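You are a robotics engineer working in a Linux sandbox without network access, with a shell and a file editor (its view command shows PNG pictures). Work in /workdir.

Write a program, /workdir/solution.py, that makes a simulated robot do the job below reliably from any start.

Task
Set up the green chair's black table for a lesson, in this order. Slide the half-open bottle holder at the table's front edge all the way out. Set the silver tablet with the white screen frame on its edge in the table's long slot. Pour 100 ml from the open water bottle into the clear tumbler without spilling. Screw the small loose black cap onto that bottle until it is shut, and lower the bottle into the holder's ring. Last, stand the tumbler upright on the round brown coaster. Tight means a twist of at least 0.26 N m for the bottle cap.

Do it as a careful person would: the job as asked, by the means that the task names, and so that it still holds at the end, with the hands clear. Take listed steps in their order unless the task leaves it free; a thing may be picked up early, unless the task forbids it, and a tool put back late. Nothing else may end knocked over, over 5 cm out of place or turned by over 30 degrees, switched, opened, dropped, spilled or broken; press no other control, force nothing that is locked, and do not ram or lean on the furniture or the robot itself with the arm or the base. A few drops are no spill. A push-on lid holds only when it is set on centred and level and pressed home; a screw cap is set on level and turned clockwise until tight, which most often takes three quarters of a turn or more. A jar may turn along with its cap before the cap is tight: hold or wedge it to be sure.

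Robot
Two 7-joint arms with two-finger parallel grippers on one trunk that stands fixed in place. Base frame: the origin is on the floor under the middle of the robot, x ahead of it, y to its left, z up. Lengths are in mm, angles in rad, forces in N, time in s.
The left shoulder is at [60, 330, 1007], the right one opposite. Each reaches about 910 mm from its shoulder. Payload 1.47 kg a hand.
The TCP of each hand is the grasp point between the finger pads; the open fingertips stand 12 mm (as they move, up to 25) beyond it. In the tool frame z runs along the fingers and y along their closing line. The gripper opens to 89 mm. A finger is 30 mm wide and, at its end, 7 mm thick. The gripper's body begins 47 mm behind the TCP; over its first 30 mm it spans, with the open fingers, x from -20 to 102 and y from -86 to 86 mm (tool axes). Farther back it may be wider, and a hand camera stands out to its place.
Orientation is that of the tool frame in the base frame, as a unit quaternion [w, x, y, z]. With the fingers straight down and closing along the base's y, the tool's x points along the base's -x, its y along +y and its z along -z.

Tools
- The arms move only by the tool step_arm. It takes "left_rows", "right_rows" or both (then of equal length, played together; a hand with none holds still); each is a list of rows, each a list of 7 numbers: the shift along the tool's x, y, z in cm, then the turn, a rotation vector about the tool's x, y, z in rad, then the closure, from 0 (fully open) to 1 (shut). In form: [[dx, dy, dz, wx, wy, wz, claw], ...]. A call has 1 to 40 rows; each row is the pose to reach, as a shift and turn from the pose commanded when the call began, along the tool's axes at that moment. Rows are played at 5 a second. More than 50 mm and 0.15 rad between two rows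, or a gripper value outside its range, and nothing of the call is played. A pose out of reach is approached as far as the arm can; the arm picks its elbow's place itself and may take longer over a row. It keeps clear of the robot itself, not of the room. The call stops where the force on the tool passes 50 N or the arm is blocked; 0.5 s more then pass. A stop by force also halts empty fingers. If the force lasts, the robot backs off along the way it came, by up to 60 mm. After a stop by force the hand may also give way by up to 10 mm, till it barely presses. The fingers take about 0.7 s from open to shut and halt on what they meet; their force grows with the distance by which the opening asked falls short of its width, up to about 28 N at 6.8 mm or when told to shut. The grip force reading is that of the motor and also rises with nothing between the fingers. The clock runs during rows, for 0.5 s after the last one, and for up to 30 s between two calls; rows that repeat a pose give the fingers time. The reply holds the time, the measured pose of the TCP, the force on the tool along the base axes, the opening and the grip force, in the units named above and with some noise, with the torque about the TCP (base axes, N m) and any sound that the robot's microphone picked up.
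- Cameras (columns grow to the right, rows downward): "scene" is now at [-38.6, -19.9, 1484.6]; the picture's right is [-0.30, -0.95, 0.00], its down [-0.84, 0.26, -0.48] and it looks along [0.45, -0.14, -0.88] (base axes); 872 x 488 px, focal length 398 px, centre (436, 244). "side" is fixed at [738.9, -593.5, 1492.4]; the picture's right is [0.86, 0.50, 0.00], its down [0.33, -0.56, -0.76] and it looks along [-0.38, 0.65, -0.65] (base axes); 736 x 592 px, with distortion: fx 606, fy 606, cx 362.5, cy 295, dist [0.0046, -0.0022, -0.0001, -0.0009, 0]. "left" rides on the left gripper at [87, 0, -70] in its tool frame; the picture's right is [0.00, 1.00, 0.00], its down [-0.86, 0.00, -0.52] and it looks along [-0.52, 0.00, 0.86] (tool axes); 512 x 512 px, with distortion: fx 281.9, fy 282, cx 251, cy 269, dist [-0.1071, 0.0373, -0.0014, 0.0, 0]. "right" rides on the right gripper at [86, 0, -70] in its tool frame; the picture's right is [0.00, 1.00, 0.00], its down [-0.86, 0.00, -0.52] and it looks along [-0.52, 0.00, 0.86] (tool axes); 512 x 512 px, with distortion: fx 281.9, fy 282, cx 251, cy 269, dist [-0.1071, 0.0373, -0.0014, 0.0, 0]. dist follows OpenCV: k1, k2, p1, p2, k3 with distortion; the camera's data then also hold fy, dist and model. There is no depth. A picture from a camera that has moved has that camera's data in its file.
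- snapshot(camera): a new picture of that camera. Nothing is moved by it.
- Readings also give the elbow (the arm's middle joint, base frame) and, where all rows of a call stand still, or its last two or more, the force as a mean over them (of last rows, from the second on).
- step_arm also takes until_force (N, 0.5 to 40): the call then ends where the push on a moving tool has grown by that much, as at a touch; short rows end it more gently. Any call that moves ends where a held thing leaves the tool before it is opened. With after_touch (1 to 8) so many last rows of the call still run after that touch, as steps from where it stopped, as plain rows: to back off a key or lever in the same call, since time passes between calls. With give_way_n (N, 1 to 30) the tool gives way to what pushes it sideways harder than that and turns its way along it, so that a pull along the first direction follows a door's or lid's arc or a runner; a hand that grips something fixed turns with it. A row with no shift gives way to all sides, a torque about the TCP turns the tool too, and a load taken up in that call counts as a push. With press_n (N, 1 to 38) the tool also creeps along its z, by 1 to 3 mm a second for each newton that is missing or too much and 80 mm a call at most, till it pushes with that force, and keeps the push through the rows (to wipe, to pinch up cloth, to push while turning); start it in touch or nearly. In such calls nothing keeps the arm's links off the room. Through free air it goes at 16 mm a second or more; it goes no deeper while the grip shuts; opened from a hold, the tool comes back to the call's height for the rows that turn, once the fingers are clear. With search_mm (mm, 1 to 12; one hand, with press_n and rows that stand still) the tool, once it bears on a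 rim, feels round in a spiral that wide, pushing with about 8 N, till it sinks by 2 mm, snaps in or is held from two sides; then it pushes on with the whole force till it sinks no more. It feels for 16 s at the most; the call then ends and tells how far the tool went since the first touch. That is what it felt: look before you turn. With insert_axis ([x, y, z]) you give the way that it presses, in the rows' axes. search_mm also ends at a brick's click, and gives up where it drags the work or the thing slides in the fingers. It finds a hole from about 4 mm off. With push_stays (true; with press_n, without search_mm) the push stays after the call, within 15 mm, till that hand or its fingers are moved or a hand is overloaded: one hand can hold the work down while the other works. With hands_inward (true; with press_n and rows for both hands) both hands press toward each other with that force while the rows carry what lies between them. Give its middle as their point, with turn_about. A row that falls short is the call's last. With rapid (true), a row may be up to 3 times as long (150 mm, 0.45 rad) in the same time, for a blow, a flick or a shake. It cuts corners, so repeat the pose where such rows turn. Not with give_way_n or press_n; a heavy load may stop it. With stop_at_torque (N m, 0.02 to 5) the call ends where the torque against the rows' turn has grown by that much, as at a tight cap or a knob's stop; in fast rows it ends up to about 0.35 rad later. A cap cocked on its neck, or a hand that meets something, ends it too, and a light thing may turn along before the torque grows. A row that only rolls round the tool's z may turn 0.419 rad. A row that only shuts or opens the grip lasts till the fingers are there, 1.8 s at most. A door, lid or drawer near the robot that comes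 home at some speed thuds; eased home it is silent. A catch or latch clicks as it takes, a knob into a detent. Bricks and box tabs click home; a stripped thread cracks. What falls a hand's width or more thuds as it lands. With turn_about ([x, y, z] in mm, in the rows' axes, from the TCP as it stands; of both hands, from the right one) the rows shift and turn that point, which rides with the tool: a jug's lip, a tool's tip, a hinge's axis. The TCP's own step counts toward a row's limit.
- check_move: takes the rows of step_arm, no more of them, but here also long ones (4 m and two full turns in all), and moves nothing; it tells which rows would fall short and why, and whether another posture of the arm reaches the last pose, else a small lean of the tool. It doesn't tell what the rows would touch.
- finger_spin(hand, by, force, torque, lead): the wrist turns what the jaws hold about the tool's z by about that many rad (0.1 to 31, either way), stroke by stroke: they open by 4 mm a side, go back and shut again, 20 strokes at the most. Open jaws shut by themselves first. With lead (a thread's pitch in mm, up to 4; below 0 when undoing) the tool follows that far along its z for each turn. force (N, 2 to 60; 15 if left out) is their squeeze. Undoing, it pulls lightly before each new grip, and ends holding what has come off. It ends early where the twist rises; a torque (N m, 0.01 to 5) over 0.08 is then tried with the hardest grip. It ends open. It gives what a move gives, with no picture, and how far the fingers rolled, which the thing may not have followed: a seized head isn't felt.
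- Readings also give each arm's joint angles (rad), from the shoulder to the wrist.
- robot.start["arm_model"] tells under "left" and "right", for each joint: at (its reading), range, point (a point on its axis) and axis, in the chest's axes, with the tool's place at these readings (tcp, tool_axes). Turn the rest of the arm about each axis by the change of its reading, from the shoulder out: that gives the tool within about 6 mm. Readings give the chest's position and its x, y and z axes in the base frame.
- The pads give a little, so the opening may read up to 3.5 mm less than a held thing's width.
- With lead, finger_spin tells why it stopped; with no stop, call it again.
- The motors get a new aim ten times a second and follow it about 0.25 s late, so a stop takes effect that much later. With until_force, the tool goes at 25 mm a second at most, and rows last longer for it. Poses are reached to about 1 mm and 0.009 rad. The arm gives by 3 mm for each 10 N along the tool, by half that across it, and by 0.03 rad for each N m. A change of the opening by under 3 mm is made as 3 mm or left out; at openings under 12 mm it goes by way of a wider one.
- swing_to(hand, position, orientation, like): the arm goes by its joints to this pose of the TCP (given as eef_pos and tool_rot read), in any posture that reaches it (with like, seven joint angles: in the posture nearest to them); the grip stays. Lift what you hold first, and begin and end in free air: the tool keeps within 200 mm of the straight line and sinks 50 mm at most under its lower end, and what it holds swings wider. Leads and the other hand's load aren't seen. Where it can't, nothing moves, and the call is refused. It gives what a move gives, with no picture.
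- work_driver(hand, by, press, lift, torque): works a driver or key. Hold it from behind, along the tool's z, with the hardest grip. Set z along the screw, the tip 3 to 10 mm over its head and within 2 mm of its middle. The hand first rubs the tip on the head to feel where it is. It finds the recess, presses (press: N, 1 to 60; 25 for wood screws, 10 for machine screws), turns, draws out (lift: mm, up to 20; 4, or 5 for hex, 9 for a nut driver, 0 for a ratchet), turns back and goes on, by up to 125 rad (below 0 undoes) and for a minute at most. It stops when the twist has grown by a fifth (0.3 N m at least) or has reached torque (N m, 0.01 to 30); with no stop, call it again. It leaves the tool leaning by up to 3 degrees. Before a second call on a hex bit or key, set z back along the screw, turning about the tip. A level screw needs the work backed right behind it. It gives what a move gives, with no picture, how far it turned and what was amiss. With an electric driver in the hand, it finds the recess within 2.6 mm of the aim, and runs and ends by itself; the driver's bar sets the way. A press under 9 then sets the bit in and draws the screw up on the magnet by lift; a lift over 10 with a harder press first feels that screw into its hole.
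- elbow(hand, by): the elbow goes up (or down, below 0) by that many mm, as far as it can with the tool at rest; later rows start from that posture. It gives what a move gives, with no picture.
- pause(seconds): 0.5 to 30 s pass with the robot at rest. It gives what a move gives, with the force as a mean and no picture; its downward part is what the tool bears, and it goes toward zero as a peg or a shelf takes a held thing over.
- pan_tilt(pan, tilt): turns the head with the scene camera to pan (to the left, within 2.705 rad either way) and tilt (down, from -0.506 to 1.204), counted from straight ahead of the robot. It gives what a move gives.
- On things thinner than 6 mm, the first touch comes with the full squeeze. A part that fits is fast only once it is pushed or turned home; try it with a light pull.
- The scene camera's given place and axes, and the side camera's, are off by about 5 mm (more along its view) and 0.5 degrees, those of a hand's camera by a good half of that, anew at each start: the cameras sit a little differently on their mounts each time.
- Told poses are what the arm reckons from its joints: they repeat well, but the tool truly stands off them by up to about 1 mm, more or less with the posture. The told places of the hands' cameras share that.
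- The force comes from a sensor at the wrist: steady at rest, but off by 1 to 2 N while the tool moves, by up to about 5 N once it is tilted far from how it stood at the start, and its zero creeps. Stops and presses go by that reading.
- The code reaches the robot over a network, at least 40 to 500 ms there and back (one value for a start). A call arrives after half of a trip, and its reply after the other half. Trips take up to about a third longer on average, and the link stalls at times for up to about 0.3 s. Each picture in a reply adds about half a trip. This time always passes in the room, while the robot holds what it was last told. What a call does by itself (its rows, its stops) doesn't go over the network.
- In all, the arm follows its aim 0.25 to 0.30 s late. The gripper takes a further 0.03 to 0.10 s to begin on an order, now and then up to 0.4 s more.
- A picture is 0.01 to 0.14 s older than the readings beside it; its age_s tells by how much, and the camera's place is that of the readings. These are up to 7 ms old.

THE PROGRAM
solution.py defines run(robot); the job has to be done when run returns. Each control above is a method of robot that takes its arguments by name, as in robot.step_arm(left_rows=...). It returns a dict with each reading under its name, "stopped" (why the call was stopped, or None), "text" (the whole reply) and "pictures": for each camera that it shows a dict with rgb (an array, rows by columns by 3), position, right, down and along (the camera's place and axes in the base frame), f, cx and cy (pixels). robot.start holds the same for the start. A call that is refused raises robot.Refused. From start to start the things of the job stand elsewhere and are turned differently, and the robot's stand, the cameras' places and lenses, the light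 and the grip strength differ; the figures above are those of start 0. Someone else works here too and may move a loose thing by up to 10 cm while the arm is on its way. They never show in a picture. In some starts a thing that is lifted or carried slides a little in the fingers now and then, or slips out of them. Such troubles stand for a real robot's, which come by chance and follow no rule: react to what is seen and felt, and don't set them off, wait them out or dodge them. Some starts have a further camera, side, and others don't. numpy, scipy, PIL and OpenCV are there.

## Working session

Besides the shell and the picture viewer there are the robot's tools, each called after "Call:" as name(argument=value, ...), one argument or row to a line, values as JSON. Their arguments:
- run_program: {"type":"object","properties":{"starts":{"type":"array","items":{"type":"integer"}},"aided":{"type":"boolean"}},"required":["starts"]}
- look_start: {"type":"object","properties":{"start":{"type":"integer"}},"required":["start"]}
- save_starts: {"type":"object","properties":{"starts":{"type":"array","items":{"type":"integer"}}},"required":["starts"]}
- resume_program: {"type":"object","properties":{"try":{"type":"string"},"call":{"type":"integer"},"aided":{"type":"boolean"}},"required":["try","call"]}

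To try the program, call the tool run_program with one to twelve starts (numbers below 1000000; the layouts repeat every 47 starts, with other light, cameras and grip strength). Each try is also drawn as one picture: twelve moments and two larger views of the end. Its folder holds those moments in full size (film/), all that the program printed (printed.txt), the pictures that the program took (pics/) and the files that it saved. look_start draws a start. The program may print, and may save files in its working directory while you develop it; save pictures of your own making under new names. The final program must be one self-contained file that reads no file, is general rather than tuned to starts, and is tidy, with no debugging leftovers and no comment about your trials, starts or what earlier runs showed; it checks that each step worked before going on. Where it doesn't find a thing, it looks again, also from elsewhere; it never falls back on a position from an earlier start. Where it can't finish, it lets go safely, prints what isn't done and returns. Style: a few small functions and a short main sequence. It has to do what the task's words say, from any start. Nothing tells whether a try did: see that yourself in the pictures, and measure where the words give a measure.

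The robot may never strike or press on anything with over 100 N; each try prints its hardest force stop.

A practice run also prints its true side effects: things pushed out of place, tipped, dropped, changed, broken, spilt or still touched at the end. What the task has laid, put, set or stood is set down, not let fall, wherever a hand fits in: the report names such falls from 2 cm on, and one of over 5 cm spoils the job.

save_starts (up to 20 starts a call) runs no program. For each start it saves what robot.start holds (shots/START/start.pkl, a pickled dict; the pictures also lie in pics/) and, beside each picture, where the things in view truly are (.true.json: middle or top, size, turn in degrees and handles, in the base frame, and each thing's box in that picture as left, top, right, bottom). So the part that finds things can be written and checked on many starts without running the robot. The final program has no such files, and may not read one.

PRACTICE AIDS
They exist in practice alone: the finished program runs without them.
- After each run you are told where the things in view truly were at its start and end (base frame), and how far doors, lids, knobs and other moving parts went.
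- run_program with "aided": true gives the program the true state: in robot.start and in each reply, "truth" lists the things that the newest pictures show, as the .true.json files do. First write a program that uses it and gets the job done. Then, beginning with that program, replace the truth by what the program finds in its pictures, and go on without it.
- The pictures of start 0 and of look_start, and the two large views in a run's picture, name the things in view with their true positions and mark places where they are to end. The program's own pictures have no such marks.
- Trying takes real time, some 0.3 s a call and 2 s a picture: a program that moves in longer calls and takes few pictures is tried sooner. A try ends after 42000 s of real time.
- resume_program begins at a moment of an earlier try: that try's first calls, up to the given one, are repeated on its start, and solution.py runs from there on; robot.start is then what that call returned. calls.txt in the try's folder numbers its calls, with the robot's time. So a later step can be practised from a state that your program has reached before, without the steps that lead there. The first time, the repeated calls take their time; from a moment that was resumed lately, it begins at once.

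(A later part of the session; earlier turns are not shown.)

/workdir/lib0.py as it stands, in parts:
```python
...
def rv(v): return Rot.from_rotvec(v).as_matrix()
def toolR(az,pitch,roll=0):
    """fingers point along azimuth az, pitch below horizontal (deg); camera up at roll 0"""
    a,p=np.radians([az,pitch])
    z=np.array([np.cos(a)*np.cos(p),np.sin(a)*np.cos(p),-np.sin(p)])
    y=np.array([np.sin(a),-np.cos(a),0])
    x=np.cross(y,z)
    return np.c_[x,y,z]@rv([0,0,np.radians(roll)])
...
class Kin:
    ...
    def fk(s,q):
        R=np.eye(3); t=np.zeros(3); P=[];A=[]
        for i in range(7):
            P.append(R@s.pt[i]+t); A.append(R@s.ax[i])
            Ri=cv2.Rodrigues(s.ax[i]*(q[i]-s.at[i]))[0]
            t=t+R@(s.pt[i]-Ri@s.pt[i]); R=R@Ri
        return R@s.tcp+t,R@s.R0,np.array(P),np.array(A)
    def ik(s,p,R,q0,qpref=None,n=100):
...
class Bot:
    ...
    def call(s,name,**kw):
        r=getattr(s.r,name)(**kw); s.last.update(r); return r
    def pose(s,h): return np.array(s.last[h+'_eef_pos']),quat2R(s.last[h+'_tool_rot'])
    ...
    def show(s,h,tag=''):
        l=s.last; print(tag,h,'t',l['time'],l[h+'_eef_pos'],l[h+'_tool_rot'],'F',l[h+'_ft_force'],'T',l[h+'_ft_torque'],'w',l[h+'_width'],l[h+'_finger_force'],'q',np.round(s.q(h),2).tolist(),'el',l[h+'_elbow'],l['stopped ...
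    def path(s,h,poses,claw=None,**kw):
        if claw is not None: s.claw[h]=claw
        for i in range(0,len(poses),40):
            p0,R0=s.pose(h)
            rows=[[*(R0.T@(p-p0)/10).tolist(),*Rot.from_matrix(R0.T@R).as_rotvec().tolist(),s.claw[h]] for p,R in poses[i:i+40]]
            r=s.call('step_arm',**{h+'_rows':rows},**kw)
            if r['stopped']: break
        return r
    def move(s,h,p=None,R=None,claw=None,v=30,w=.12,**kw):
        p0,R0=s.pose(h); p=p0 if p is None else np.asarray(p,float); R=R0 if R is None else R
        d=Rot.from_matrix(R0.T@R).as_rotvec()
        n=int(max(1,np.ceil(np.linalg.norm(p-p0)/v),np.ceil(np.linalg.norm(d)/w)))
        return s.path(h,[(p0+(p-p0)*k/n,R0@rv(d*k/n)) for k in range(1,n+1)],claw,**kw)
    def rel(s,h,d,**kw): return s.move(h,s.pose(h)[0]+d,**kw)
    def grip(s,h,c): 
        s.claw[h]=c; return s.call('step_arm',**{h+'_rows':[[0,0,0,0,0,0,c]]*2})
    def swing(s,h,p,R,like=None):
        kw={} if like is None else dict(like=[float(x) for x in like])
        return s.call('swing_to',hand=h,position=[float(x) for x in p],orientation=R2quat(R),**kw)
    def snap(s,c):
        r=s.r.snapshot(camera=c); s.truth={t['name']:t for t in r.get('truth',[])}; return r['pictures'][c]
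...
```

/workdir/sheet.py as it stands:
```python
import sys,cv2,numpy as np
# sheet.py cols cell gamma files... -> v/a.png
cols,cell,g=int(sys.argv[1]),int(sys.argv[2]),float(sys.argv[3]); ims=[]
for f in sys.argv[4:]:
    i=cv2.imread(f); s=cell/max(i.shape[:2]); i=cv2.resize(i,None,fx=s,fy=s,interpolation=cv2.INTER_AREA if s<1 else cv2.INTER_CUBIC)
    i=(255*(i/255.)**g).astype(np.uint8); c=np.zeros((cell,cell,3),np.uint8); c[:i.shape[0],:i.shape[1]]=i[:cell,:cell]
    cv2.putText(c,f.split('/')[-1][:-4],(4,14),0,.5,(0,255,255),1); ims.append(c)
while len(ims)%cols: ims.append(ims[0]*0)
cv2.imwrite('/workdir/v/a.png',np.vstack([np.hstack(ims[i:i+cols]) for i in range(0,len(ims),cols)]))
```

View /workdir/runs/005_start0/film.png

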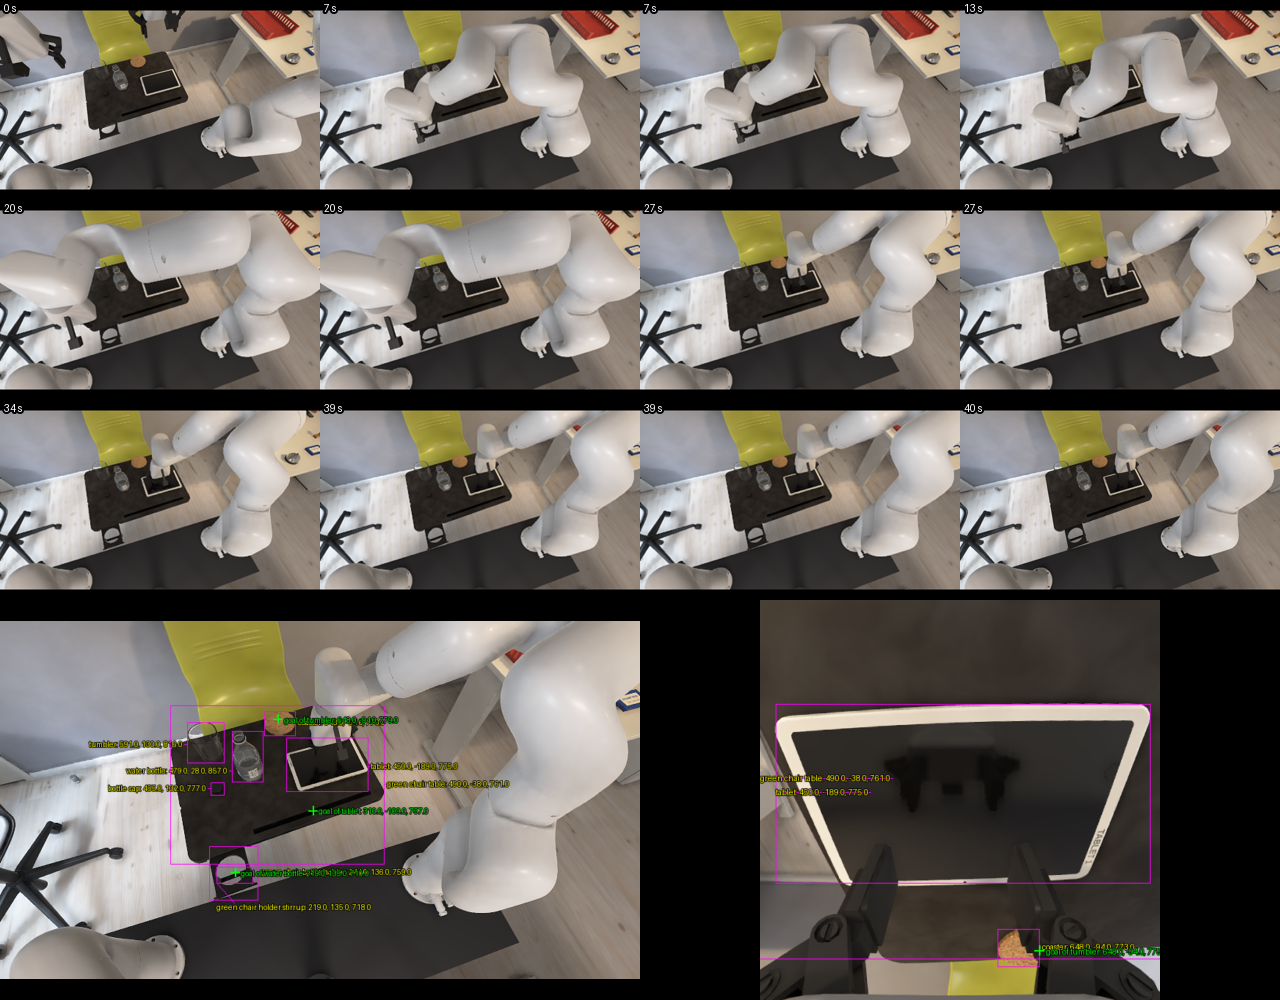

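```bash
cd /workdir
cat > solution.py <<'EOF'
import sys; sys.path.insert(0,'/workdir')
from lib0 import *
def run(robot):
    b=Bot(robot); T={t['name']:t for t in robot.start['truth']}
    def tr(c='side'):
        b.snap(c); T.update(b.truth)
        print('  truth',[(n[-8:],T[n].get('centre',T[n].get('top')),T[n].get('yaw',T[n].get('now'))) for n in('tablet','green chair tablet slot','green chair bottle holder')])
    S=np.array(T['green chair tablet slot']['top']); S[2]=0
    ring=np.array(T['green chair bottle holder ring']['top'])
    h='left'
    b.move(h,[ring[0]-13,ring[1],1050],toolR(-160,90),claw=1); b.show(h)
    b.move(h,[ring[0]-13,ring[1],810]); b.show(h)
    b.move(h,[ring[0]-13,ring[1],768],until_force=8); b.show(h)
    b.rel(h,[-25,-.6,0],v=10); b.show(h)
    r=b.rel(h,[-40,-1,0],v=2.5,until_force=4); b.show(h,'pull'); tr()
    b.rel(h,[6,0,0]); b.show(h); b.rel(h,[0,0,50]); tr()
    b.move(h,S+[0,250,805]); b.rel(h,[0,0,-20],until_force=4); b.show(h)
    b.path(h,[b.pose(h)]*8,press_n=20,push_stays=True); b.show(h); tr()
    h='right'
    tab=np.array(T['tablet']['centre'])
    b.move(h,[tab[0],tab[1]+20,1020],toolR(180,90),claw=1); b.show(h)
    b.move(h,[tab[0],tab[1]+20,815]); b.show(h)
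    b.rel(h,[0,0,-30],until_force=4); b.show(h)
    r=b.path(h,[b.pose(h)]*4,press_n=8); b.show(h)
    for i in range(3):
        b.rel(h,[0,-20,0],v=4,press_n=8+3*i); b.show(h,'drag'); b.show('left'); tr()
    b.rel(h,[0,0,150]); tr()
EOF
```

```text
(no output)
```

Call:
run_program(
  starts=[0],
  aided=true,
)

```text
start 0: the program ran to its end; ended at 39 s after 25 calls; force stops 0; side effects: chair table is still touched; picture: runs/006_start0/film.png
truly, at the start (base frame, mm): green chair bottle holder middle [301.0, 164.0, 759.0], slid to 60.0 (shut 0.0, open 102.0); tablet middle [452.0, -170.0, 775.0], turned -180.0 degrees; green chair tablet slot top [315.0, -85.0, 757.0], turned -89.0 degrees; water bottle middle [489.0, 46.0, 857.0], turned -97.0 degrees; tumbler middle [605.0, 143.0, 816.0], turned 125.0 degrees; green chair bottle holder ring top [276.0, 164.0, 710.0], turned -89.0 degrees; coaster middle [653.0, -83.0, 773.0], turned -95.0 degrees; bottle cap middle [470.0, 150.0, 777.0], turned -90.0 degrees; green chair holder stirrup middle [294.0, 164.0, 724.0], turned to -37.1 degrees (shut -90.0, open 0.0)
truly, at the end (base frame, mm): green chair bottle holder middle [261.0, 159.0, 759.0], slid to 102.0 (shut 0.0, open 102.0); tablet middle [459.0, -231.0, 775.0], turned -180.0 degrees; green chair tablet slot top [320.0, -88.0, 757.0], turned -88.0 degrees; water bottle middle [493.0, 45.0, 857.0], turned -97.0 degrees; tumbler middle [608.0, 143.0, 816.0], turned 126.0 degrees; green chair bottle holder ring top [237.0, 158.0, 710.0], turned -88.0 degrees; coaster middle [659.0, -82.0, 773.0], turned -94.0 degrees; green chair holder stirrup middle [237.0, 158.0, 718.0], turned to -0.0 degrees (shut -90.0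, open 0.0); bottle cap middle [473.0, 148.0, 777.0], turned -89.0 degrees; green chair table middle [503.0, -22.0, 761.0], turned to -0.0 degrees (shut 0.0, open 268.0); green chair table bracket middle [600.0, 158.0, 741.0], turned to 1.0 degrees (shut 0.0, open -100.0)
truly, parts that move: green chair bottle holder slides from 0 (shut) to 102 (open) mm: 60 at the start, 60 to 102 on the way, 102 at the end; green chair holder stirrup turns from -90 (shut) to 0 (open) degrees: -37.1 at the start, -37.1 to 0 on the way, -0 at the end; green chair table turns from 0 (shut) to 268 (open) degrees: -0 at the start, -0 to -0 on the way, -0 at the end; green chair table bracket turns from 0 (shut) to -100 (open) degrees: 0 at the start, 0 to 1 on the way, 1 at the end
 -353.0, 1303.2] None
 right t 26.0 [456.6, -152.1, 815.7] [-0.002, -0.002, 1.0, 0.0] F [0.0, 0.1, 0.4] T [-0.02, 0.0, 0.01] w 0.0 22.6 q [1.01, 0.17, -0.58, 2.36, 0.15, 0.65, -2.84] el [133.0, -267.9, 1289.0] None
 right t 27.7 [455.7, -151.5, 803.0] [-0.002, -0.002, 1.0, 0.0] F [-0.1, 0.2, 0.4] T [-0.05, 0.01, 0.0] w 0.0 22.0 q [1.06, 0.21, -0.62, 2.36, 0.21, 0.62, -2.88] el [137.3, -256.2, 1284.9] stopped in row 1 (right hand): the force on the tool changed by as much as was asked; the commanded pose now lies on the row's line, as far along as the tool got
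 right t 29.4 [456.9, -151.2, 803.1] [-0.002, -0.002, 1.0, 0.0] F [-3.3, -1.4, 9.0] T [-0.13, 0.06, 0.03] w 0.0 22.5 q [1.05, 0.21, -0.62, 2.36, 0.22, 0.62, -2.88] el [137.9, -256.0, 1285.1] None
drag right t 31.2 [458.1, -170.0, 803.2] [-0.001, -0.001, 1.0, 0.003] F [0.5, 0.2, 9.5] T [-0.07, 0.13, -0.02] w 0.0 22.5 q [1.02, 0.19, -0.63, 2.39, 0.2, 0.61, -2.91] el [137.0, -264.1, 1287.1] None
 left t 31.2 [317.6, 162.3, 793.9] [0.001, -0.175, 0.984, -0.003] F [-4.1, 0.8, 19.2] T [0.06, 0.1, 0.17] w 0.0 19.3 q [1.04, -0.2, -0.51, 2.82, -0.2, 0.5, -2.08] el [74.9, 354.9, 1302.7] None
  truth [('tablet', [460.0, -190.0, 775.0], -179.0), ('let slot', [320.0, -88.0, 757.0], -88.0), ('e holder', [261.0, 159.0, 759.0], 102.0)]
drag right t 33.6 [458.6, -187.1, 803.1] [0.001, 0.0, 1.0, 0.004] F [0.5, 4.7, 9.2] T [0.04, 0.13, -0.03] w 0.0 22.4 q [1.0, 0.17, -0.65, 2.41, 0.19, 0.6, -2.94] el [136.1, -271.2, 1288.9] None
 left t 33.6 [317.6, 162.1, 793.9] [0.001, -0.175, 0.984, -0.003] F [-5.3, 0.6, 21.4] T [0.05, 0.14, 0.21] w 0.0 19.0 q [1.04, -0.2, -0.51, 2.82, -0.2, 0.5, -2.08] el [74.9, 354.9, 1302.7] None
  truth [('tablet', [460.0, -208.0, 775.0], -180.0), ('let slot', [320.0, -89.0, 757.0], -88.0), ('e holder', [261.0, 159.0, 759.0], 102.0)]
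drag right t 35.9 [459.7, -209.9, 803.3] [0.001, 0.001, 1.0, 0.002] F [0.5, 0.1, 13.1] T [-0.03, 0.16, -0.05] w 0.0 22.1 q [0.96, 0.15, -0.66, 2.43, 0.17, 0.59, -2.98] el [135.0, -278.9, 1289.8] None
 left t 35.9 [317.7, 162.2, 793.8] [0.001, -0.175, 0.985, -0.003] F [-4.3, 0.5, 21.2] T [0.05, 0.15, 0.14] w 0.0 19.2 q [1.04, -0.2, -0.51, 2.82, -0.2, 0.5, -2.08] el [74.9, 354.9, 1302.7] None
  truth [('tablet', [461.0, -230.0, 775.0], 180.0), ('let slot', [320.0, -88.0, 757.0], -88.0), ('e holder', [261.0, 159.0, 759.0], 102.0)]
  truth [('tablet', [459.0, -231.0, 775.0], -180.0), ('let slot', [320.0, -88.0, 757.0], -88.0), ('e holder', [261.0, 159.0, 759.0], 102.0)]
```

```bash
cd /workdir; cat > last.sh <<'EOF'
d=$(ls -d /workdir/runs/* | tail -1); cut -c1-${1:-210} $d/printed.txt
EOF
sh last.sh
```

```text
 left t 1.7 [262.4, 164.0, 1049.7] [0.001, -0.175, 0.985, -0.001] F [-0.1, 0.1, 0.0] T [-0.03, -0.02, 0.0] w 0.0 19.1 q [1.04, -0.79, -0.24, 2.43, -0.17, 1.48, -1.9] el [-14.9, 486.0, 1249.0] None
 left t 4.2 [263.0, 164.5, 810.1] [-0.002, -0.173, 0.985, 0.001] F [-0.2, -0.4, 0.3] T [0.06, -0.03, 0.0] w 0.0 19.4 q [1.01, -0.44, -0.4, 2.95, -0.29, 0.62, -1.91] el [34.0, 410.0, 1293.0] None
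 left t 6.7 [263.2, 163.8, 767.7] [-0.002, -0.173, 0.985, 0.0] F [0.1, -0.4, 0.1] T [0.05, 0.01, 0.0] w 0.0 19.4 q [1.05, -0.23, -0.44, 2.97, -0.26, 0.39, -1.94] el [69.0, 360.2, 1303.0] None
 left t 8.2 [238.9, 162.8, 768.7] [0.0, -0.173, 0.985, -0.001] F [2.4, -0.5, -0.3] T [-0.04, 0.0, 0.02] w 0.0 18.6 q [1.04, -0.3, -0.38, 3.04, -0.28, 0.4, -1.86] el [56.0, 375.1, 1301.0] None
pull left t 11.8 [211.5, 162.3, 768.7] [-0.001, -0.173, 0.985, -0.001] F [1.9, -1.5, -0.3] T [0.0, 0.01, 0.03] w 0.0 18.8 q [1.05, -0.38, -0.32, 3.1, -0.29, 0.42, -1.78] el [44.1, 392.1, 1298.1] stopped in row 
  truth [('tablet', [452.0, -171.0, 775.0], -180.0), ('let slot', [314.0, -85.0, 757.0], -89.0), ('e holder', [258.0, 163.0, 759.0], 102.0)]
 left t 13.3 [218.0, 162.2, 768.2] [-0.001, -0.173, 0.985, -0.001] F [-0.1, -0.2, -0.2] T [0.0, -0.03, 0.01] w 0.0 19.6 q [1.05, -0.36, -0.34, 3.08, -0.29, 0.41, -1.8] el [47.0, 387.1, 1298.9] None
  truth [('tablet', [452.0, -171.0, 775.0], -180.0), ('let slot', [314.0, -85.0, 757.0], -89.0), ('e holder', [258.0, 163.0, 759.0], 102.0)]
 left t 18.4 [314.9, 164.4, 794.1] [-0.001, -0.173, 0.985, 0.0] F [0.2, -0.2, 0.2] T [0.03, 0.01, 0.01] w 0.0 18.9 q [1.04, -0.21, -0.51, 2.83, -0.21, 0.51, -2.07] el [73.7, 358.0, 1303.0] stopped in row 1 (lef
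 left t 20.9 [315.7, 163.1, 794.0] [0.0, -0.175, 0.985, -0.002] F [-6.5, 0.5, 18.4] T [0.12, 0.11, 0.13] w 0.0 22.1 q [1.04, -0.21, -0.51, 2.83, -0.2, 0.5, -2.07] el [74.1, 356.0, 1303.0] None
  truth [('tablet', [455.0, -172.0, 775.0], -179.0), ('let slot', [317.0, -87.0, 757.0], -88.0), ('e holder', [259.0, 160.0, 759.0], 102.0)]
 right t 23.7 [455.2, -152.4, 1019.9] [-0.002, -0.001, 1.0, -0.001] F [-0.2, -0.2, -0.6] T [0.03, -0.02, 0.0] w 0.0 23.1 q [1.08, -0.18, -0.61, 2.05, -0.11, 1.25, -2.63] el [82.1, -353.0, 1303.2] None
 right t 26.0 [456.6, -152.1, 815.7] [-0.002, -0.002, 1.0, 0.0] F [0.0, 0.1, 0.4] T [-0.02, 0.0, 0.01] w 0.0 22.6 q [1.01, 0.17, -0.58, 2.36, 0.15, 0.65, -2.84] el [133.0, -267.9, 1289.0] None
 right t 27.7 [455.7, -151.5, 803.0] [-0.002, -0.002, 1.0, 0.0] F [-0.1, 0.2, 0.4] T [-0.05, 0.01, 0.0] w 0.0 22.0 q [1.06, 0.21, -0.62, 2.36, 0.21, 0.62, -2.88] el [137.3, -256.2, 1284.9] stopped in row 1 (rig
 right t 29.4 [456.9, -151.2, 803.1] [-0.002, -0.002, 1.0, 0.0] F [-3.3, -1.4, 9.0] T [-0.13, 0.06, 0.03] w 0.0 22.5 q [1.05, 0.21, -0.62, 2.36, 0.22, 0.62, -2.88] el [137.9, -256.0, 1285.1] None
drag right t 31.2 [458.1, -170.0, 803.2] [-0.001, -0.001, 1.0, 0.003] F [0.5, 0.2, 9.5] T [-0.07, 0.13, -0.02] w 0.0 22.5 q [1.02, 0.19, -0.63, 2.39, 0.2, 0.61, -2.91] el [137.0, -264.1, 1287.1] None
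 left t 31.2 [317.6, 162.3, 793.9] [0.001, -0.175, 0.984, -0.003] F [-4.1, 0.8, 19.2] T [0.06, 0.1, 0.17] w 0.0 19.3 q [1.04, -0.2, -0.51, 2.82, -0.2, 0.5, -2.08] el [74.9, 354.9, 1302.7] None
  truth [('tablet', [460.0, -190.0, 775.0], -179.0), ('let slot', [320.0, -88.0, 757.0], -88.0), ('e holder', [261.0, 159.0, 759.0], 102.0)]
drag right t 33.6 [458.6, -187.1, 803.1] [0.001, 0.0, 1.0, 0.004] F [0.5, 4.7, 9.2] T [0.04, 0.13, -0.03] w 0.0 22.4 q [1.0, 0.17, -0.65, 2.41, 0.19, 0.6, -2.94] el [136.1, -271.2, 1288.9] None
 left t 33.6 [317.6, 162.1, 793.9] [0.001, -0.175, 0.984, -0.003] F [-5.3, 0.6, 21.4] T [0.05, 0.14, 0.21] w 0.0 19.0 q [1.04, -0.2, -0.51, 2.82, -0.2, 0.5, -2.08] el [74.9, 354.9, 1302.7] None
  truth [('tablet', [460.0, -208.0, 775.0], -180.0), ('let slot', [320.0, -89.0, 757.0], -88.0), ('e holder', [261.0, 159.0, 759.0], 102.0)]
drag right t 35.9 [459.7, -209.9, 803.3] [0.001, 0.001, 1.0, 0.002] F [0.5, 0.1, 13.1] T [-0.03, 0.16, -0.05] w 0.0 22.1 q [0.96, 0.15, -0.66, 2.43, 0.17, 0.59, -2.98] el [135.0, -278.9, 1289.8] None
 left t 35.9 [317.7, 162.2, 793.8] [0.001, -0.175, 0.985, -0.003] F [-4.3, 0.5, 21.2] T [0.05, 0.15, 0.14] w 0.0 19.2 q [1.04, -0.2, -0.51, 2.82, -0.2, 0.5, -2.08] el [74.9, 354.9, 1302.7] None
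  truth [('tablet', [461.0, -230.0, 775.0], 180.0), ('let slot', [320.0, -88.0, 757.0], -88.0), ('e holder', [261.0, 159.0, 759.0], 102.0)]
  truth [('tablet', [459.0, -231.0, 775.0], -180.0), ('let slot', [320.0, -88.0, 757.0], -88.0), ('e holder', [261.0, 159.0, 759.0], 102.0)]
```

```bash
cd /workdir
cat > t1.py <<'EOF'
from lib0 import *
m=pickle.load(open('shots/0/start.pkl','rb'))['arm_model']; K=Kin(m['right'])
np.set_printoptions(precision=2,suppress=True)
home=np.array([0.3,0.2,-0.3,1.9,0,1,0])
for S in ([314,-135],[314,-35],[465,-85],[415,-135]):
  for az in (45,60,75,90):
    p=np.r_[S[0]+122,S[1]-228,775]; R=toolR(az,0,90)
    best=None
    for seed in ([-.5,.5,0,1.8,1.5,1.2,-1],[-.3,.5,0,1.8,-1.2,-1.2,2]):
        q,e=K.ik(p,R,seed,np.array(seed))
        q0=q.copy(); emax=e
        for k in range(1,11):
            pk=p+(np.r_[S[0],S[1]-120,870]-p)*k/10
            q,e=K.ik(pk,rv([0,np.pi/2*k/10,0])@R,q); emax=max(e,emax)
        print(S,az,q0,q,round(emax,1), K.fk(q0)[2][4].round())
EOF
python3 t1.py
```

```text
[314, -135] 45 [-0.77  0.7  -0.02  2.48  1.56  1.59 -1.61] [-0.49 -0.41  0.2   2.84  0.9   1.2   0.7 ] 0.2 [ 264. -540.  851.]
[314, -135] 45 [-0.73  1.24 -0.05  2.2  -1.55 -1.63  1.27] [ 0.81  0.85 -1.39  2.61 -1.9  -1.63  3.02] 30.3 [ 246. -522.  702.]
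[314, -135] 60 [-0.76  0.75 -0.02  2.3   1.32  1.61 -1.49] [-0.46 -0.18  0.01  2.78  0.93  1.34  0.5 ] 0.1 [ 307. -574.  851.]
[314, -135] 60 [-0.69  1.26 -0.08  1.96 -1.77 -1.63  1.48] [ 0.32  0.69 -0.92  2.55 -1.97 -1.58  3.02] 0.3 [ 307. -573.  699.]
[314, -135] 75 [-0.72  0.83 -0.01  2.1   1.12  1.68 -1.38] [-0.43  0.08 -0.13  2.69  0.97  1.52  0.31] 0.1 [ 358. -598.  850.]
[314, -135] 75 [-0.7   1.32 -0.    1.67 -2.01 -1.63  1.7 ] [-0.26  0.72 -0.35  2.45 -2.08 -1.51  3.02] 2.5 [ 382. -604.  700.]
[314, -135] 90 [-0.66  0.91 -0.    1.88  0.94  1.78 -1.3 ] [-0.4   0.36 -0.21  2.58  0.99  1.75  0.14] 0.2 [ 416. -610.  848.]
[314, -135] 90 [-0.75  1.44  0.19  1.35 -2.31 -1.63  1.96] [-0.57  0.92 -0.03  2.35 -2.16 -1.52  3.02] 22.8 [ 465. -610.  705.]
[314, -35] 45 [-0.62  0.69  0.1   2.63  1.82  1.55 -1.76] [-0.26 -0.48  0.41  2.89  1.22  1.07  0.85] 0.3 [ 272. -448.  850.]
[314, -35] 45 [-0.57  1.27  0.08  2.4  -1.33 -1.63  1.04] [ 1.23  0.86 -1.43  2.68 -1.64 -1.63  3.02] 104.9 [ 235. -411.  709.]
[314, -35] 60 [-0.62  0.71  0.08  2.47  1.54  1.51 -1.61] [-0.33 -0.29  0.29  2.88  1.3   1.22  0.57] 0.2 [ 315. -478.  851.]
[314, -35] 60 [-0.49  1.24 -0.03  2.19 -1.55 -1.6   1.28] [ 0.71  0.65 -0.95  2.68 -1.68 -1.56  3.02] 31.9 [ 294. -466.  702.]
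[314, -35] 75 [-0.59  0.76  0.08  2.29  1.3   1.54 -1.47] [-0.34 -0.02  0.15  2.82  1.3   1.39  0.33] 0.1 [ 365. -499.  851.]
[314, -35] 75 [-0.45  1.26 -0.05  1.94 -1.78 -1.6   1.5 ] [-0.12  0.65 -0.19  2.61 -1.81 -1.39  3.  ] 0.2 [ 367. -500.  699.]
[314, -35] 90 [-0.54  0.83  0.08  2.09  1.08  1.62 -1.35] [-0.34  0.28  0.05  2.73  1.28  1.6   0.13] 0.1 [ 419. -510.  849.]
[314, -35] 90 [-0.44  1.33  0.01  1.66 -2.01 -1.63  1.71] [-0.21  0.9  -0.07  2.52 -1.83 -1.55  2.86] 1.7 [ 447. -510.  700.]
[465, -85] 45 [-0.56  0.8   0.14  2.19  1.88  1.42 -1.45] [-0.29  0.07  0.26  2.39  0.97  1.    0.85] 0.2 [ 406. -481.  850.]
[465, -85] 45 [-0.43  1.29  0.01  1.81 -1.21 -1.55  1.61] [ 0.71  0.97 -1.15  2.   -1.67 -1.63  3.02] 190.5 [ 415. -490.  699.]
[465, -85] 60 [-0.56  0.88  0.12  1.99  1.58  1.47 -1.29] [-0.28  0.19  0.13  2.35  1.12  1.21  0.64] 0.1 [ 446. -516.  848.]
[465, -85] 60 [-0.43  1.39 -0.04  1.46 -1.47 -1.58  1.87] [ 0.41  0.9  -0.8   1.98 -1.69 -1.63  3.02] 157.9 [ 483. -538.  702.]
[465, -85] 75 [-0.54  0.99  0.1   1.74  1.33  1.59 -1.15] [-0.29  0.36  0.04  2.29  1.22  1.45  0.48] 0.1 [ 493. -543.  844.]
[465, -85] 75 [-0.45  1.62  0.05  0.88 -1.76 -1.63  2.21] [ 0.09  0.93 -0.44  1.92 -1.73 -1.63  3.02] 138.5 [ 567. -563.  714.]
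[465, -85] 90 [-0.49  1.13  0.08  1.44  1.14  1.76 -1.02] [-0.31  0.55 -0.01  2.21  1.28  1.69  0.36] 0.3 [ 547. -560.  840.]
[465, -85] 90 [-0.37  1.89 -0.16  0.23 -1.63 -1.63  2.55] [ 3.02  1.16  1.35 -0.02 -2.03 -1.41  3.02] 1798.0 [ 609. -555.  750.]
[415, -135] 45 [-0.67  0.77  0.07  2.26  1.73  1.5  -1.46] [-0.38 -0.06  0.18  2.53  0.91  1.09  0.76] 0.2 [ 357. -532.  851.]
[415, -135] 45 [-0.54  1.27 -0.05  1.89 -1.34 -1.62  1.56] [ 0.66  0.94 -1.21  2.2  -1.78 -1.63  3.02] 131.8 [ 362. -537.  699.]
[415, -135] 60 [-0.67  0.85  0.06  2.05  1.46  1.56 -1.32] [-0.36  0.1   0.03  2.47  1.02  1.3   0.57] 0.1 [ 397. -567.  849.]
[415, -135] 60 [-0.56  1.36 -0.05  1.57 -1.61 -1.63  1.79] [ 0.33  0.86 -0.85  2.15 -1.82 -1.63  3.02] 107.2 [ 428. -585.  701.]
[415, -135] 75 [-0.64  0.95  0.05  1.81  1.23  1.67 -1.2 ] [-0.36  0.29 -0.07  2.39  1.09  1.53  0.41] 0.1 [ 447. -594.  846.]
[415, -135] 75 [-0.63  1.52  0.11  1.12 -1.94 -1.63  2.08] [-0.02  0.88 -0.47  2.08 -1.88 -1.63  3.02] 95.7 [ 509. -611.  709.]
[415, -135] 90 [-0.59  1.08  0.03  1.53  1.05  1.83 -1.1 ] [-0.36  0.5  -0.12  2.3   1.14  1.77  0.29] 0.3 [ 502. -610.  843.]
[415, -135] 90 [-0.49  1.85 -0.12  0.35 -1.8  -1.63  2.43] [ 3.02 -1.99 -2.47 -0.02 -1.82 -1.63  3.02] 1725.0 [ 575. -616.  735.]
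```

```bash
cd /workdir; python3 - <<'EOF'
s=open('lib0.py').read()
s=s.replace("l=s.last; print(tag,h,'t',l['time'],l[h+'_eef_pos'],l[h+'_tool_rot'],'F',l[h+'_ft_force'],'T',l[h+'_ft_torque'],'w',l[h+'_width'],l[h+'_finger_force'],'q',np.round(s.q(h),2).tolist(),'el',l[h+'_elbow'],l['stopped'])",
"l=s.last; log(tag,h[0],l['time'],l[h+'_eef_pos'],'F',l[h+'_ft_force'],'T',l[h+'_ft_torque'],'w',l[h+'_width'],l[h+'_finger_force'],'q',np.round(s.q(h),1).tolist(),(l['stopped'] or '')[10:90])")
s+='''
def log(*a):
    with open('log.txt','a') as f: print(*a,file=f)
def tr(b,T,names,c='side'):
    b.snap(c); T.update(b.truth)
    log('  truth',[(n[-8:],)+tuple(T[n].get(k) for k in('centre','top','yaw','tilt','now','foot_top_z') if k in T[n]) for n in names if n in b.truth])
'''
open('lib0.py','w').write(s)
EOF
cat > last.sh <<'EOF'
d=$(ls -d /workdir/runs/* | tail -1); echo $d; cut -c1-${1:-230} $d/log.txt
EOF
cat > solution.py <<'EOF'
import sys; sys.path.insert(0,'/workdir')
from lib0 import *
def run(robot):
    b=Bot(robot); T={}
    N=('tablet','green chair tablet slot')
    b.rel('left',[0,0,250]); b.swing('left',[300,450,1150],toolR(180,90)); tr(b,T,N)
    h='right'; tab=np.array(T['tablet']['centre'])
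    az=65; R=toolR(az,0,90); p=tab+[-15,-106.5+26,0]
    b.rel(h,[0,-100,50]); 
    q,e=b.kin[h].ik(p+[0,-70,100],R,[-.5,.5,0,1.8,1.5,1.2,-1],np.array([-.5,.5,0,1.8,1.5,1.2,-1]))
    b.swing(h,p+[0,-70,100],R,q); b.show(h)
    b.move(h,p+[0,-70,0],claw=.5); b.show(h); b.snap(h)
    b.move(h,p,v=10,until_force=5); b.show(h); b.snap(h)
    b.grip(h,1); b.show(h); tr(b,T,N)
    b.rel(h,[0,0,20],v=5); b.call('pause',seconds=1); b.show(h); tr(b,T,N)
    b.rel(h,[0,0,100],v=15); b.show(h); tr(b,T,N)
    b.move(h,None,rv([0,np.pi/2,0])@R,w=.08); b.call('pause',seconds=2); b.show(h); tr(b,T,N); b.snap(h)
    sl=T['green chair tablet slot']; yaw=np.radians(sl['yaw']+90); Z=rv([0,0,yaw])
    goal=np.array(sl['top'])+Z@[0,-120,69+15]
    b.move(h,goal+[0,0,30],Z@rv([0,np.pi/2,0])@R,v=15); b.show(h); tr(b,T,N); b.snap(h)
    b.move(h,goal+[0,0,-5],v=3,until_force=4); b.show(h); tr(b,T,N); b.snap(h)
EOF
```

```text
(no output)
```

Call:
resume_program(
  try="runs/006_start0",
  call=25,
  aided=true,
)

```text
start 0: the program ran to its end; ended at 86 s after 26 calls; force stops 0; side effects: tablet was dropped, not set down; picture: runs/007_start0/film.png
truly, at the start (base frame, mm): green chair bottle holder middle [301.0, 164.0, 759.0], slid to 60.0 (shut 0.0, open 102.0); tablet middle [452.0, -170.0, 775.0], turned -180.0 degrees; green chair tablet slot top [315.0, -85.0, 757.0], turned -89.0 degrees; water bottle middle [489.0, 46.0, 857.0], turned -97.0 degrees; tumbler middle [605.0, 143.0, 816.0], turned 125.0 degrees; green chair bottle holder ring top [276.0, 164.0, 710.0], turned -89.0 degrees; coaster middle [653.0, -83.0, 773.0], turned -95.0 degrees; bottle cap middle [470.0, 150.0, 777.0], turned -90.0 degrees; green chair holder stirrup middle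 [294.0, 164.0, 724.0], turned to -37.1 degrees (shut -90.0, open 0.0)
truly, at the end (base frame, mm): green chair bottle holder middle [251.0, 151.0, 759.0], slid to 101.9 (shut 0.0, open 102.0); tablet middle [509.0, -240.0, 775.0], turned 173.0 degrees; green chair tablet slot top [305.0, -97.0, 757.0], turned -89.0 degrees; water bottle middle [477.0, 42.0, 857.0], turned -102.0 degrees; tumbler middle [597.0, 134.0, 816.0], turned 123.0 degrees; green chair bottle holder ring top [226.0, 151.0, 710.0], turned -89.0 degrees; coaster middle [642.0, -88.0, 773.0], turned -94.0 degrees; green chair table middle [489.0, -34.0, 761.0], turned to -0.0 degrees (shut 0.0, open 268.0); bottle cap middle [463.0, 141.0, 777.0], turned -90.0 degrees; green chair holder stirrup middle [226.0, 151.0, 718.0], turned to -0.1 degrees (shut -90.0, open 0.0)
truly, parts that move: green chair bottle holder slides from 0 (shut) to 102 (open) mm: 60 at the start, 60 to 102 on the way, 101.9 at the end; green chair holder stirrup turns from -90 (shut) to 0 (open) degrees: -37.1 at the start, -37.1 to 0 on the way, -0.1 at the end; green chair table turns from 0 (shut) to 268 (open) degrees: -0 at the start, -0 to 13.4 on the way, -0 at the end; green chair table bracket turns from 0 (shut) to -100 (open) degrees: 0 at the start, 0 to 1 on the way, 1 at the end
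```

```bash
cd /workdir; sh last.sh;  d=$(ls -d runs/* | tail -1); python3 sheet.py 4 450 0.8 $(ls $d/pics/*right.png | tail -5) $(ls $d/pics/*side.png | tail -3)
```

```text
/workdir/runs/007_start0
  truth [('tablet', [459.0, -231.0, 775.0], -180.0, 90, [770.0, 780.0]), ('let slot', [320.0, -88.0, 757.0], -88.0)]
 r 48.8 [443.9, -381.4, 875.0] F [-0.6, 0.3, -0.5] T [0.06, -0.03, -0.07] w 0.0 22.5 q [-0.7, 0.5, -0.1, 2.3, 1.2, 1.7, -1.3] 
 r 50.5 [444.2, -381.8, 774.8] F [-0.1, -0.1, -0.5] T [0.06, -0.04, 0.01] w 44.0 0.0 q [-0.7, 0.8, -0.0, 2.2, 1.2, 1.7, -1.4] 
 r 54.6 [444.4, -311.1, 775.0] F [-0.3, -0.1, -0.2] T [0.03, -0.02, -0.02] w 44.0 0.1 q [-0.7, 0.8, 0.0, 2.3, 1.4, 1.6, -1.5] 
 r 61.1 [443.5, -312.1, 772.5] F [-1.2, -1.6, -14.7] T [-0.2, 0.04, 0.02] w 24.9 28.0 q [-0.7, 0.7, 0.0, 2.3, 1.4, 1.6, -1.5] 
  truth [('tablet', [459.0, -230.0, 783.0], -180.0, 94, [770.0, 796.0]), ('let slot', [320.0, -87.0, 761.0], -88.0)]
 r 65.1 [444.0, -311.4, 792.4] F [-0.6, 1.2, -14.4] T [-0.32, -0.05, 0.06] w 24.9 27.9 q [-0.7, 0.7, 0.0, 2.4, 1.4, 1.6, -1.5] 
  truth [('tablet', [459.0, -229.0, 801.0], -180.0, 92, [792.0, 810.0]), ('let slot', [321.0, -87.0, 773.0], -88.0)]
 r 67.8 [444.3, -309.5, 891.9] F [3.2, 4.1, -16.3] T [-0.62, -0.3, 0.03] w 24.9 28.0 q [-0.7, 0.3, 0.0, 2.5, 1.4, 1.6, -1.3] 
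  truth [('tablet', [459.0, -227.0, 897.0], -179.0, 88, [888.0, 905.0]), ('let slot', [317.0, -92.0, 835.0], -87.0)]
 r 76.1 [443.8, -312.6, 894.9] F [0.1, -0.1, -0.6] T [0.09, 0.01, 0.02] w 0.0 22.3 q [-0.5, 0.2, 0.0, 2.3, 0.9, 1.5, 0.6] 
  truth [('tablet', [509.0, -240.0, 775.0], 173.0, 90, [770.0, 780.0]), ('let slot', [305.0, -97.0, 757.0], -89.0)]
 r 80.4 [306.8, -217.3, 871.3] F [0.0, 0.2, -0.4] T [0.05, 0.0, 0.01] w 0.0 23.3 q [-0.4, -0.2, 0.1, 2.8, 1.0, 1.4, 0.5] 
  truth [('tablet', [509.0, -240.0, 775.0], 173.0, 90, [770.0, 780.0]), ('let slot', [305.0, -97.0, 757.0], -89.0)]
 r 84.5 [307.5, -217.7, 836.4] F [0.2, 0.1, -0.3] T [0.04, 0.02, 0.03] w 0.0 23.0 q [-0.4, -0.0, 0.1, 2.8, 1.1, 1.3, 0.3] 
  truth [('tablet', [509.0, -240.0, 775.0], 173.0, 90, [770.0, 780.0]), ('let slot', [305.0, -97.0, 757.0], -89.0)]
```

View /workdir/v/a.png

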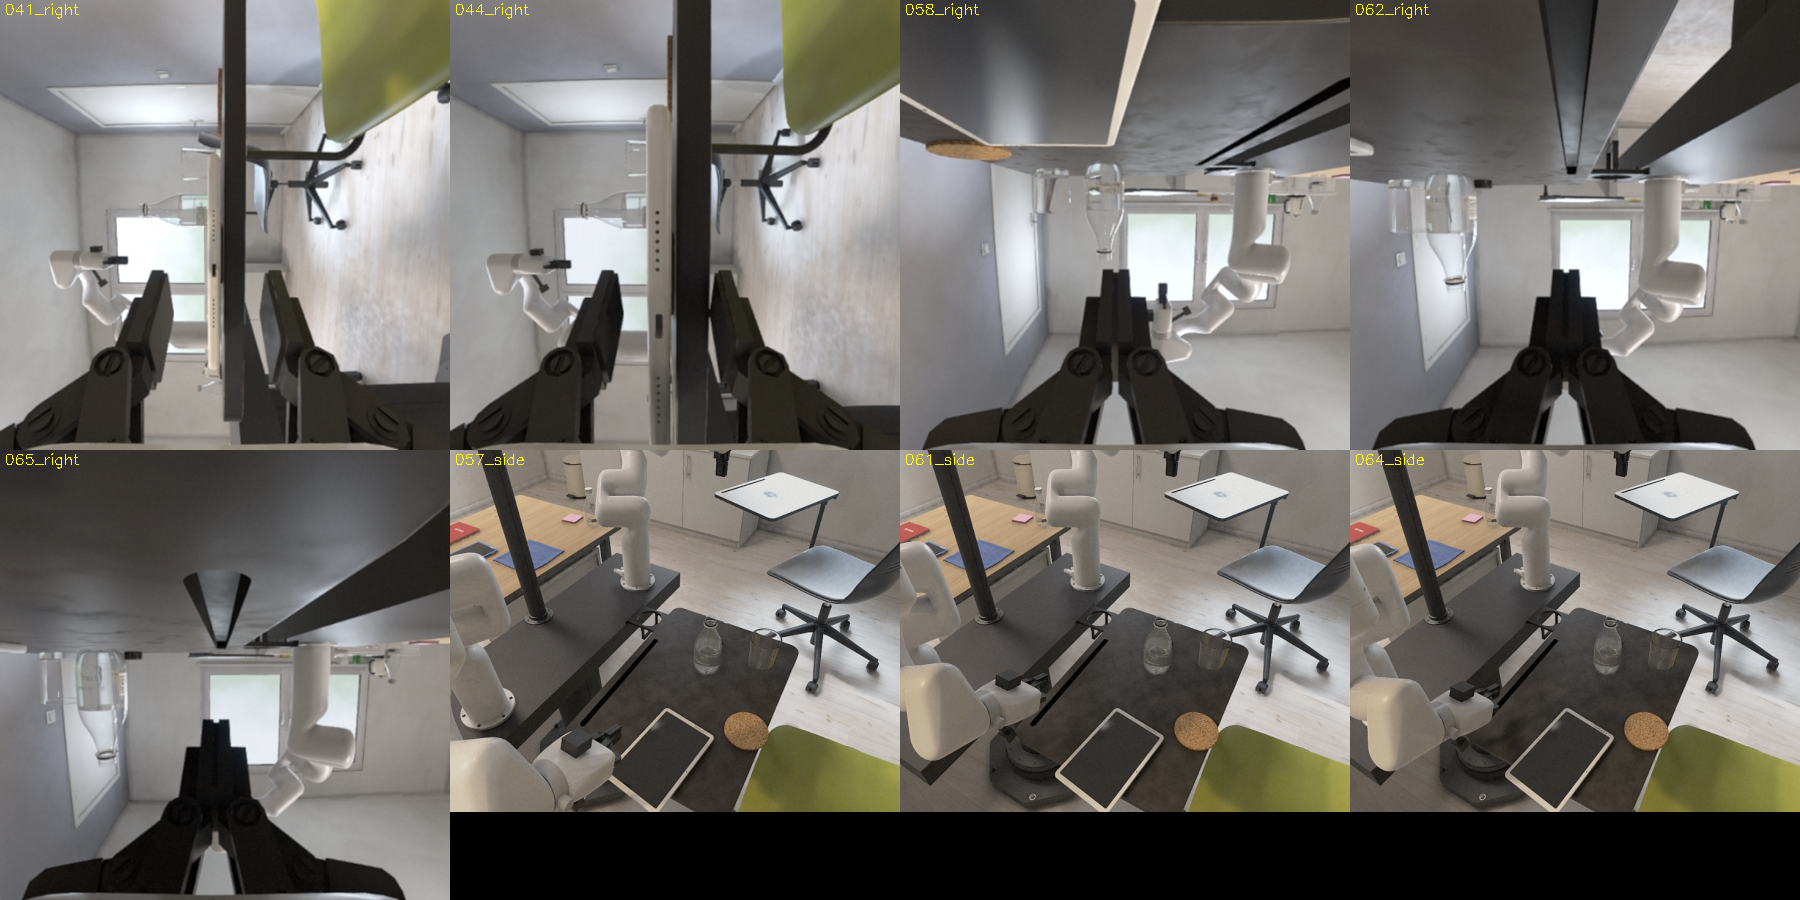

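```bash
cd /workdir; tail -4 runs/006_start0/calls.txt; python3 - <<'EOF'
s=open('solution.py').read()
s=s.replace("    b.rel('left',[0,0,250]);","    b.rel('right',[0,-13,0],v=4,press_n=8); b.rel('right',[0,0,150])\n    b.rel('left',[0,0,250]);")
s=s.replace("    b.rel(h,[0,0,20],v=5);","    if b.last['right_width']>13: return\n    b.rel(h,[0,0,20],v=5);")
open('solution.py','w').write(s)
EOF
```

```text
22 35.9 s step_arm
23 36.3 s snapshot
24 38.5 s step_arm
25 38.9 s snapshot
```

Call:
resume_program(
  try="runs/006_start0",
  call=23,
  aided=true,
)

```text
start 0: the program ran to its end; ended at 82 s after 28 calls; force stops 0; side effects: tablet is still touched; picture: runs/008_start0/film.png
truly, at the start (base frame, mm): green chair bottle holder middle [301.0, 164.0, 759.0], slid to 60.0 (shut 0.0, open 102.0); tablet middle [452.0, -170.0, 775.0], turned -180.0 degrees; green chair tablet slot top [315.0, -85.0, 757.0], turned -89.0 degrees; water bottle middle [489.0, 46.0, 857.0], turned -97.0 degrees; tumbler middle [605.0, 143.0, 816.0], turned 125.0 degrees; green chair bottle holder ring top [276.0, 164.0, 710.0], turned -89.0 degrees; coaster middle [653.0, -83.0, 773.0], turned -95.0 degrees; bottle cap middle [470.0, 150.0, 777.0], turned -90.0 degrees; green chair holder stirrup middle [294.0, 164.0, 724.0], turned to -37.1 degrees (shut -90.0, open 0.0)
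truly, at the end (base frame, mm): green chair bottle holder middle [262.0, 159.0, 759.0], slid to 102.0 (shut 0.0, open 102.0); tablet middle [321.0, -127.0, 830.0], turned 95.0 degrees; green chair tablet slot top [320.0, -88.0, 757.0], turned -88.0 degrees; water bottle middle [493.0, 45.0, 857.0], turned -97.0 degrees; tumbler middle [608.0, 143.0, 816.0], turned 126.0 degrees; green chair bottle holder ring top [237.0, 158.0, 710.0], turned -88.0 degrees; coaster middle [659.0, -82.0, 773.0], turned -94.0 degrees; green chair table middle [503.0, -22.0, 761.0], turned to -0.0 degrees (shut 0.0, open 268.0); bottle cap middle [473.0, 149.0, 778.0], turned -89.0 degrees; green chair holder stirrup middle [237.0, 158.0, 718.0], turned to -0.0 degrees (shut -90.0, open 0.0)
truly, parts that move: green chair bottle holder slides from 0 (shut) to 102 (open) mm: 60 at the start, 60 to 102 on the way, 102 at the end; green chair holder stirrup turns from -90 (shut) to 0 (open) degrees: -37.1 at the start, -37.1 to 0 on the way, -0 at the end; green chair table turns from 0 (shut) to 268 (open) degrees: -0 at the start, -0 to -0 on the way, -0 at the end; green chair table bracket turns from 0 (shut) to -100 (open) degrees: 0 at the start, 0 to 1 on the way, 1 at the end
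```

```bash
cd /workdir; sh last.sh;  d=$(ls -d runs/* | tail -1); python3 sheet.py 3 450 0.8 $(ls $d/pics/*right.png | tail -3) $(ls $d/pics/*side.png | tail -3)
```

```text
/workdir/runs/008_start0
  truth [('tablet', [459.0, -243.0, 775.0], 180.0, 90, [770.0, 780.0]), ('let slot', [320.0, -88.0, 757.0], -88.0)]
 r 49.6 [444.6, -393.8, 875.3] F [-0.3, -0.1, -0.3] T [0.05, -0.02, -0.03] w 0.0 23.1 q [-0.7, 0.5, -0.1, 2.3, 1.2, 1.7, -1.2] 
 r 51.2 [443.6, -393.6, 774.5] F [-0.1, -0.2, -0.1] T [0.01, -0.01, -0.01] w 44.0 0.0 q [-0.8, 0.8, -0.1, 2.1, 1.2, 1.7, -1.4] 
 r 55.4 [443.2, -322.7, 775.0] F [0.1, 0.0, -0.3] T [0.04, -0.02, 0.01] w 44.0 0.2 q [-0.7, 0.8, 0.0, 2.3, 1.3, 1.6, -1.5] 
 r 57.6 [443.7, -322.8, 776.2] F [-0.5, -0.6, 4.0] T [0.24, 0.12, 0.02] w 7.6 28.0 q [-0.7, 0.8, 0.0, 2.3, 1.3, 1.6, -1.5] 
  truth [('tablet', [459.0, -243.0, 775.0], 180.0, 91, [769.0, 781.0]), ('let slot', [320.0, -88.0, 757.0], -88.0)]
 r 61.5 [443.3, -323.3, 794.6] F [-0.3, 0.0, -3.6] T [-0.23, 0.03, -0.04] w 7.3 27.6 q [-0.7, 0.7, 0.0, 2.3, 1.3, 1.6, -1.4] 
  truth [('tablet', [459.0, -243.0, 792.0], 180.0, 89, [785.0, 799.0]), ('let slot', [320.0, -88.0, 757.0], -88.0)]
 r 64.3 [442.7, -322.7, 895.0] F [-0.2, 0.2, -3.9] T [-0.19, 0.01, -0.03] w 7.3 28.1 q [-0.7, 0.3, 0.0, 2.5, 1.3, 1.6, -1.2] 
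  truth [('tablet', [459.0, -243.0, 893.0], 180.0, 89, [886.0, 900.0]), ('let slot', [320.0, -88.0, 757.0], -88.0)]
 r 72.5 [443.0, -323.2, 894.6] F [0.2, 0.1, -3.7] T [-0.22, 0.01, 0.03] w 7.3 28.1 q [-0.5, 0.2, -0.0, 2.2, 0.9, 1.5, 0.6] 
  truth [('tablet', [443.0, -243.0, 875.0], 94.0, 86, [799.0, 950.0]), ('let slot', [320.0, -88.0, 757.0], -88.0)]
 r 76.8 [324.6, -207.8, 870.8] F [0.3, -0.4, -3.9] T [-0.15, 0.01, 0.04] w 7.3 28.4 q [-0.4, -0.1, 0.1, 2.8, 1.1, 1.3, 0.5] 
  truth [('tablet', [321.0, -127.0, 851.0], 93.0, 87, [776.0, 926.0]), ('let slot', [320.0, -88.0, 757.0], -88.0)]
 r 80.5 [324.1, -208.1, 850.0] F [-0.4, -0.6, -2.6] T [-0.06, 0.0, 0.01] w 7.3 27.8 q [-0.4, -0.0, 0.1, 2.8, 1.1, 1.3, 0.4]  row 10 (right hand): the force on the tool changed by as much as was asked; the
  truth [('tablet', [321.0, -127.0, 830.0], 94.0, 87, [756.0, 904.0]), ('let slot', [320.0, -88.0, 757.0], -88.0)]
```

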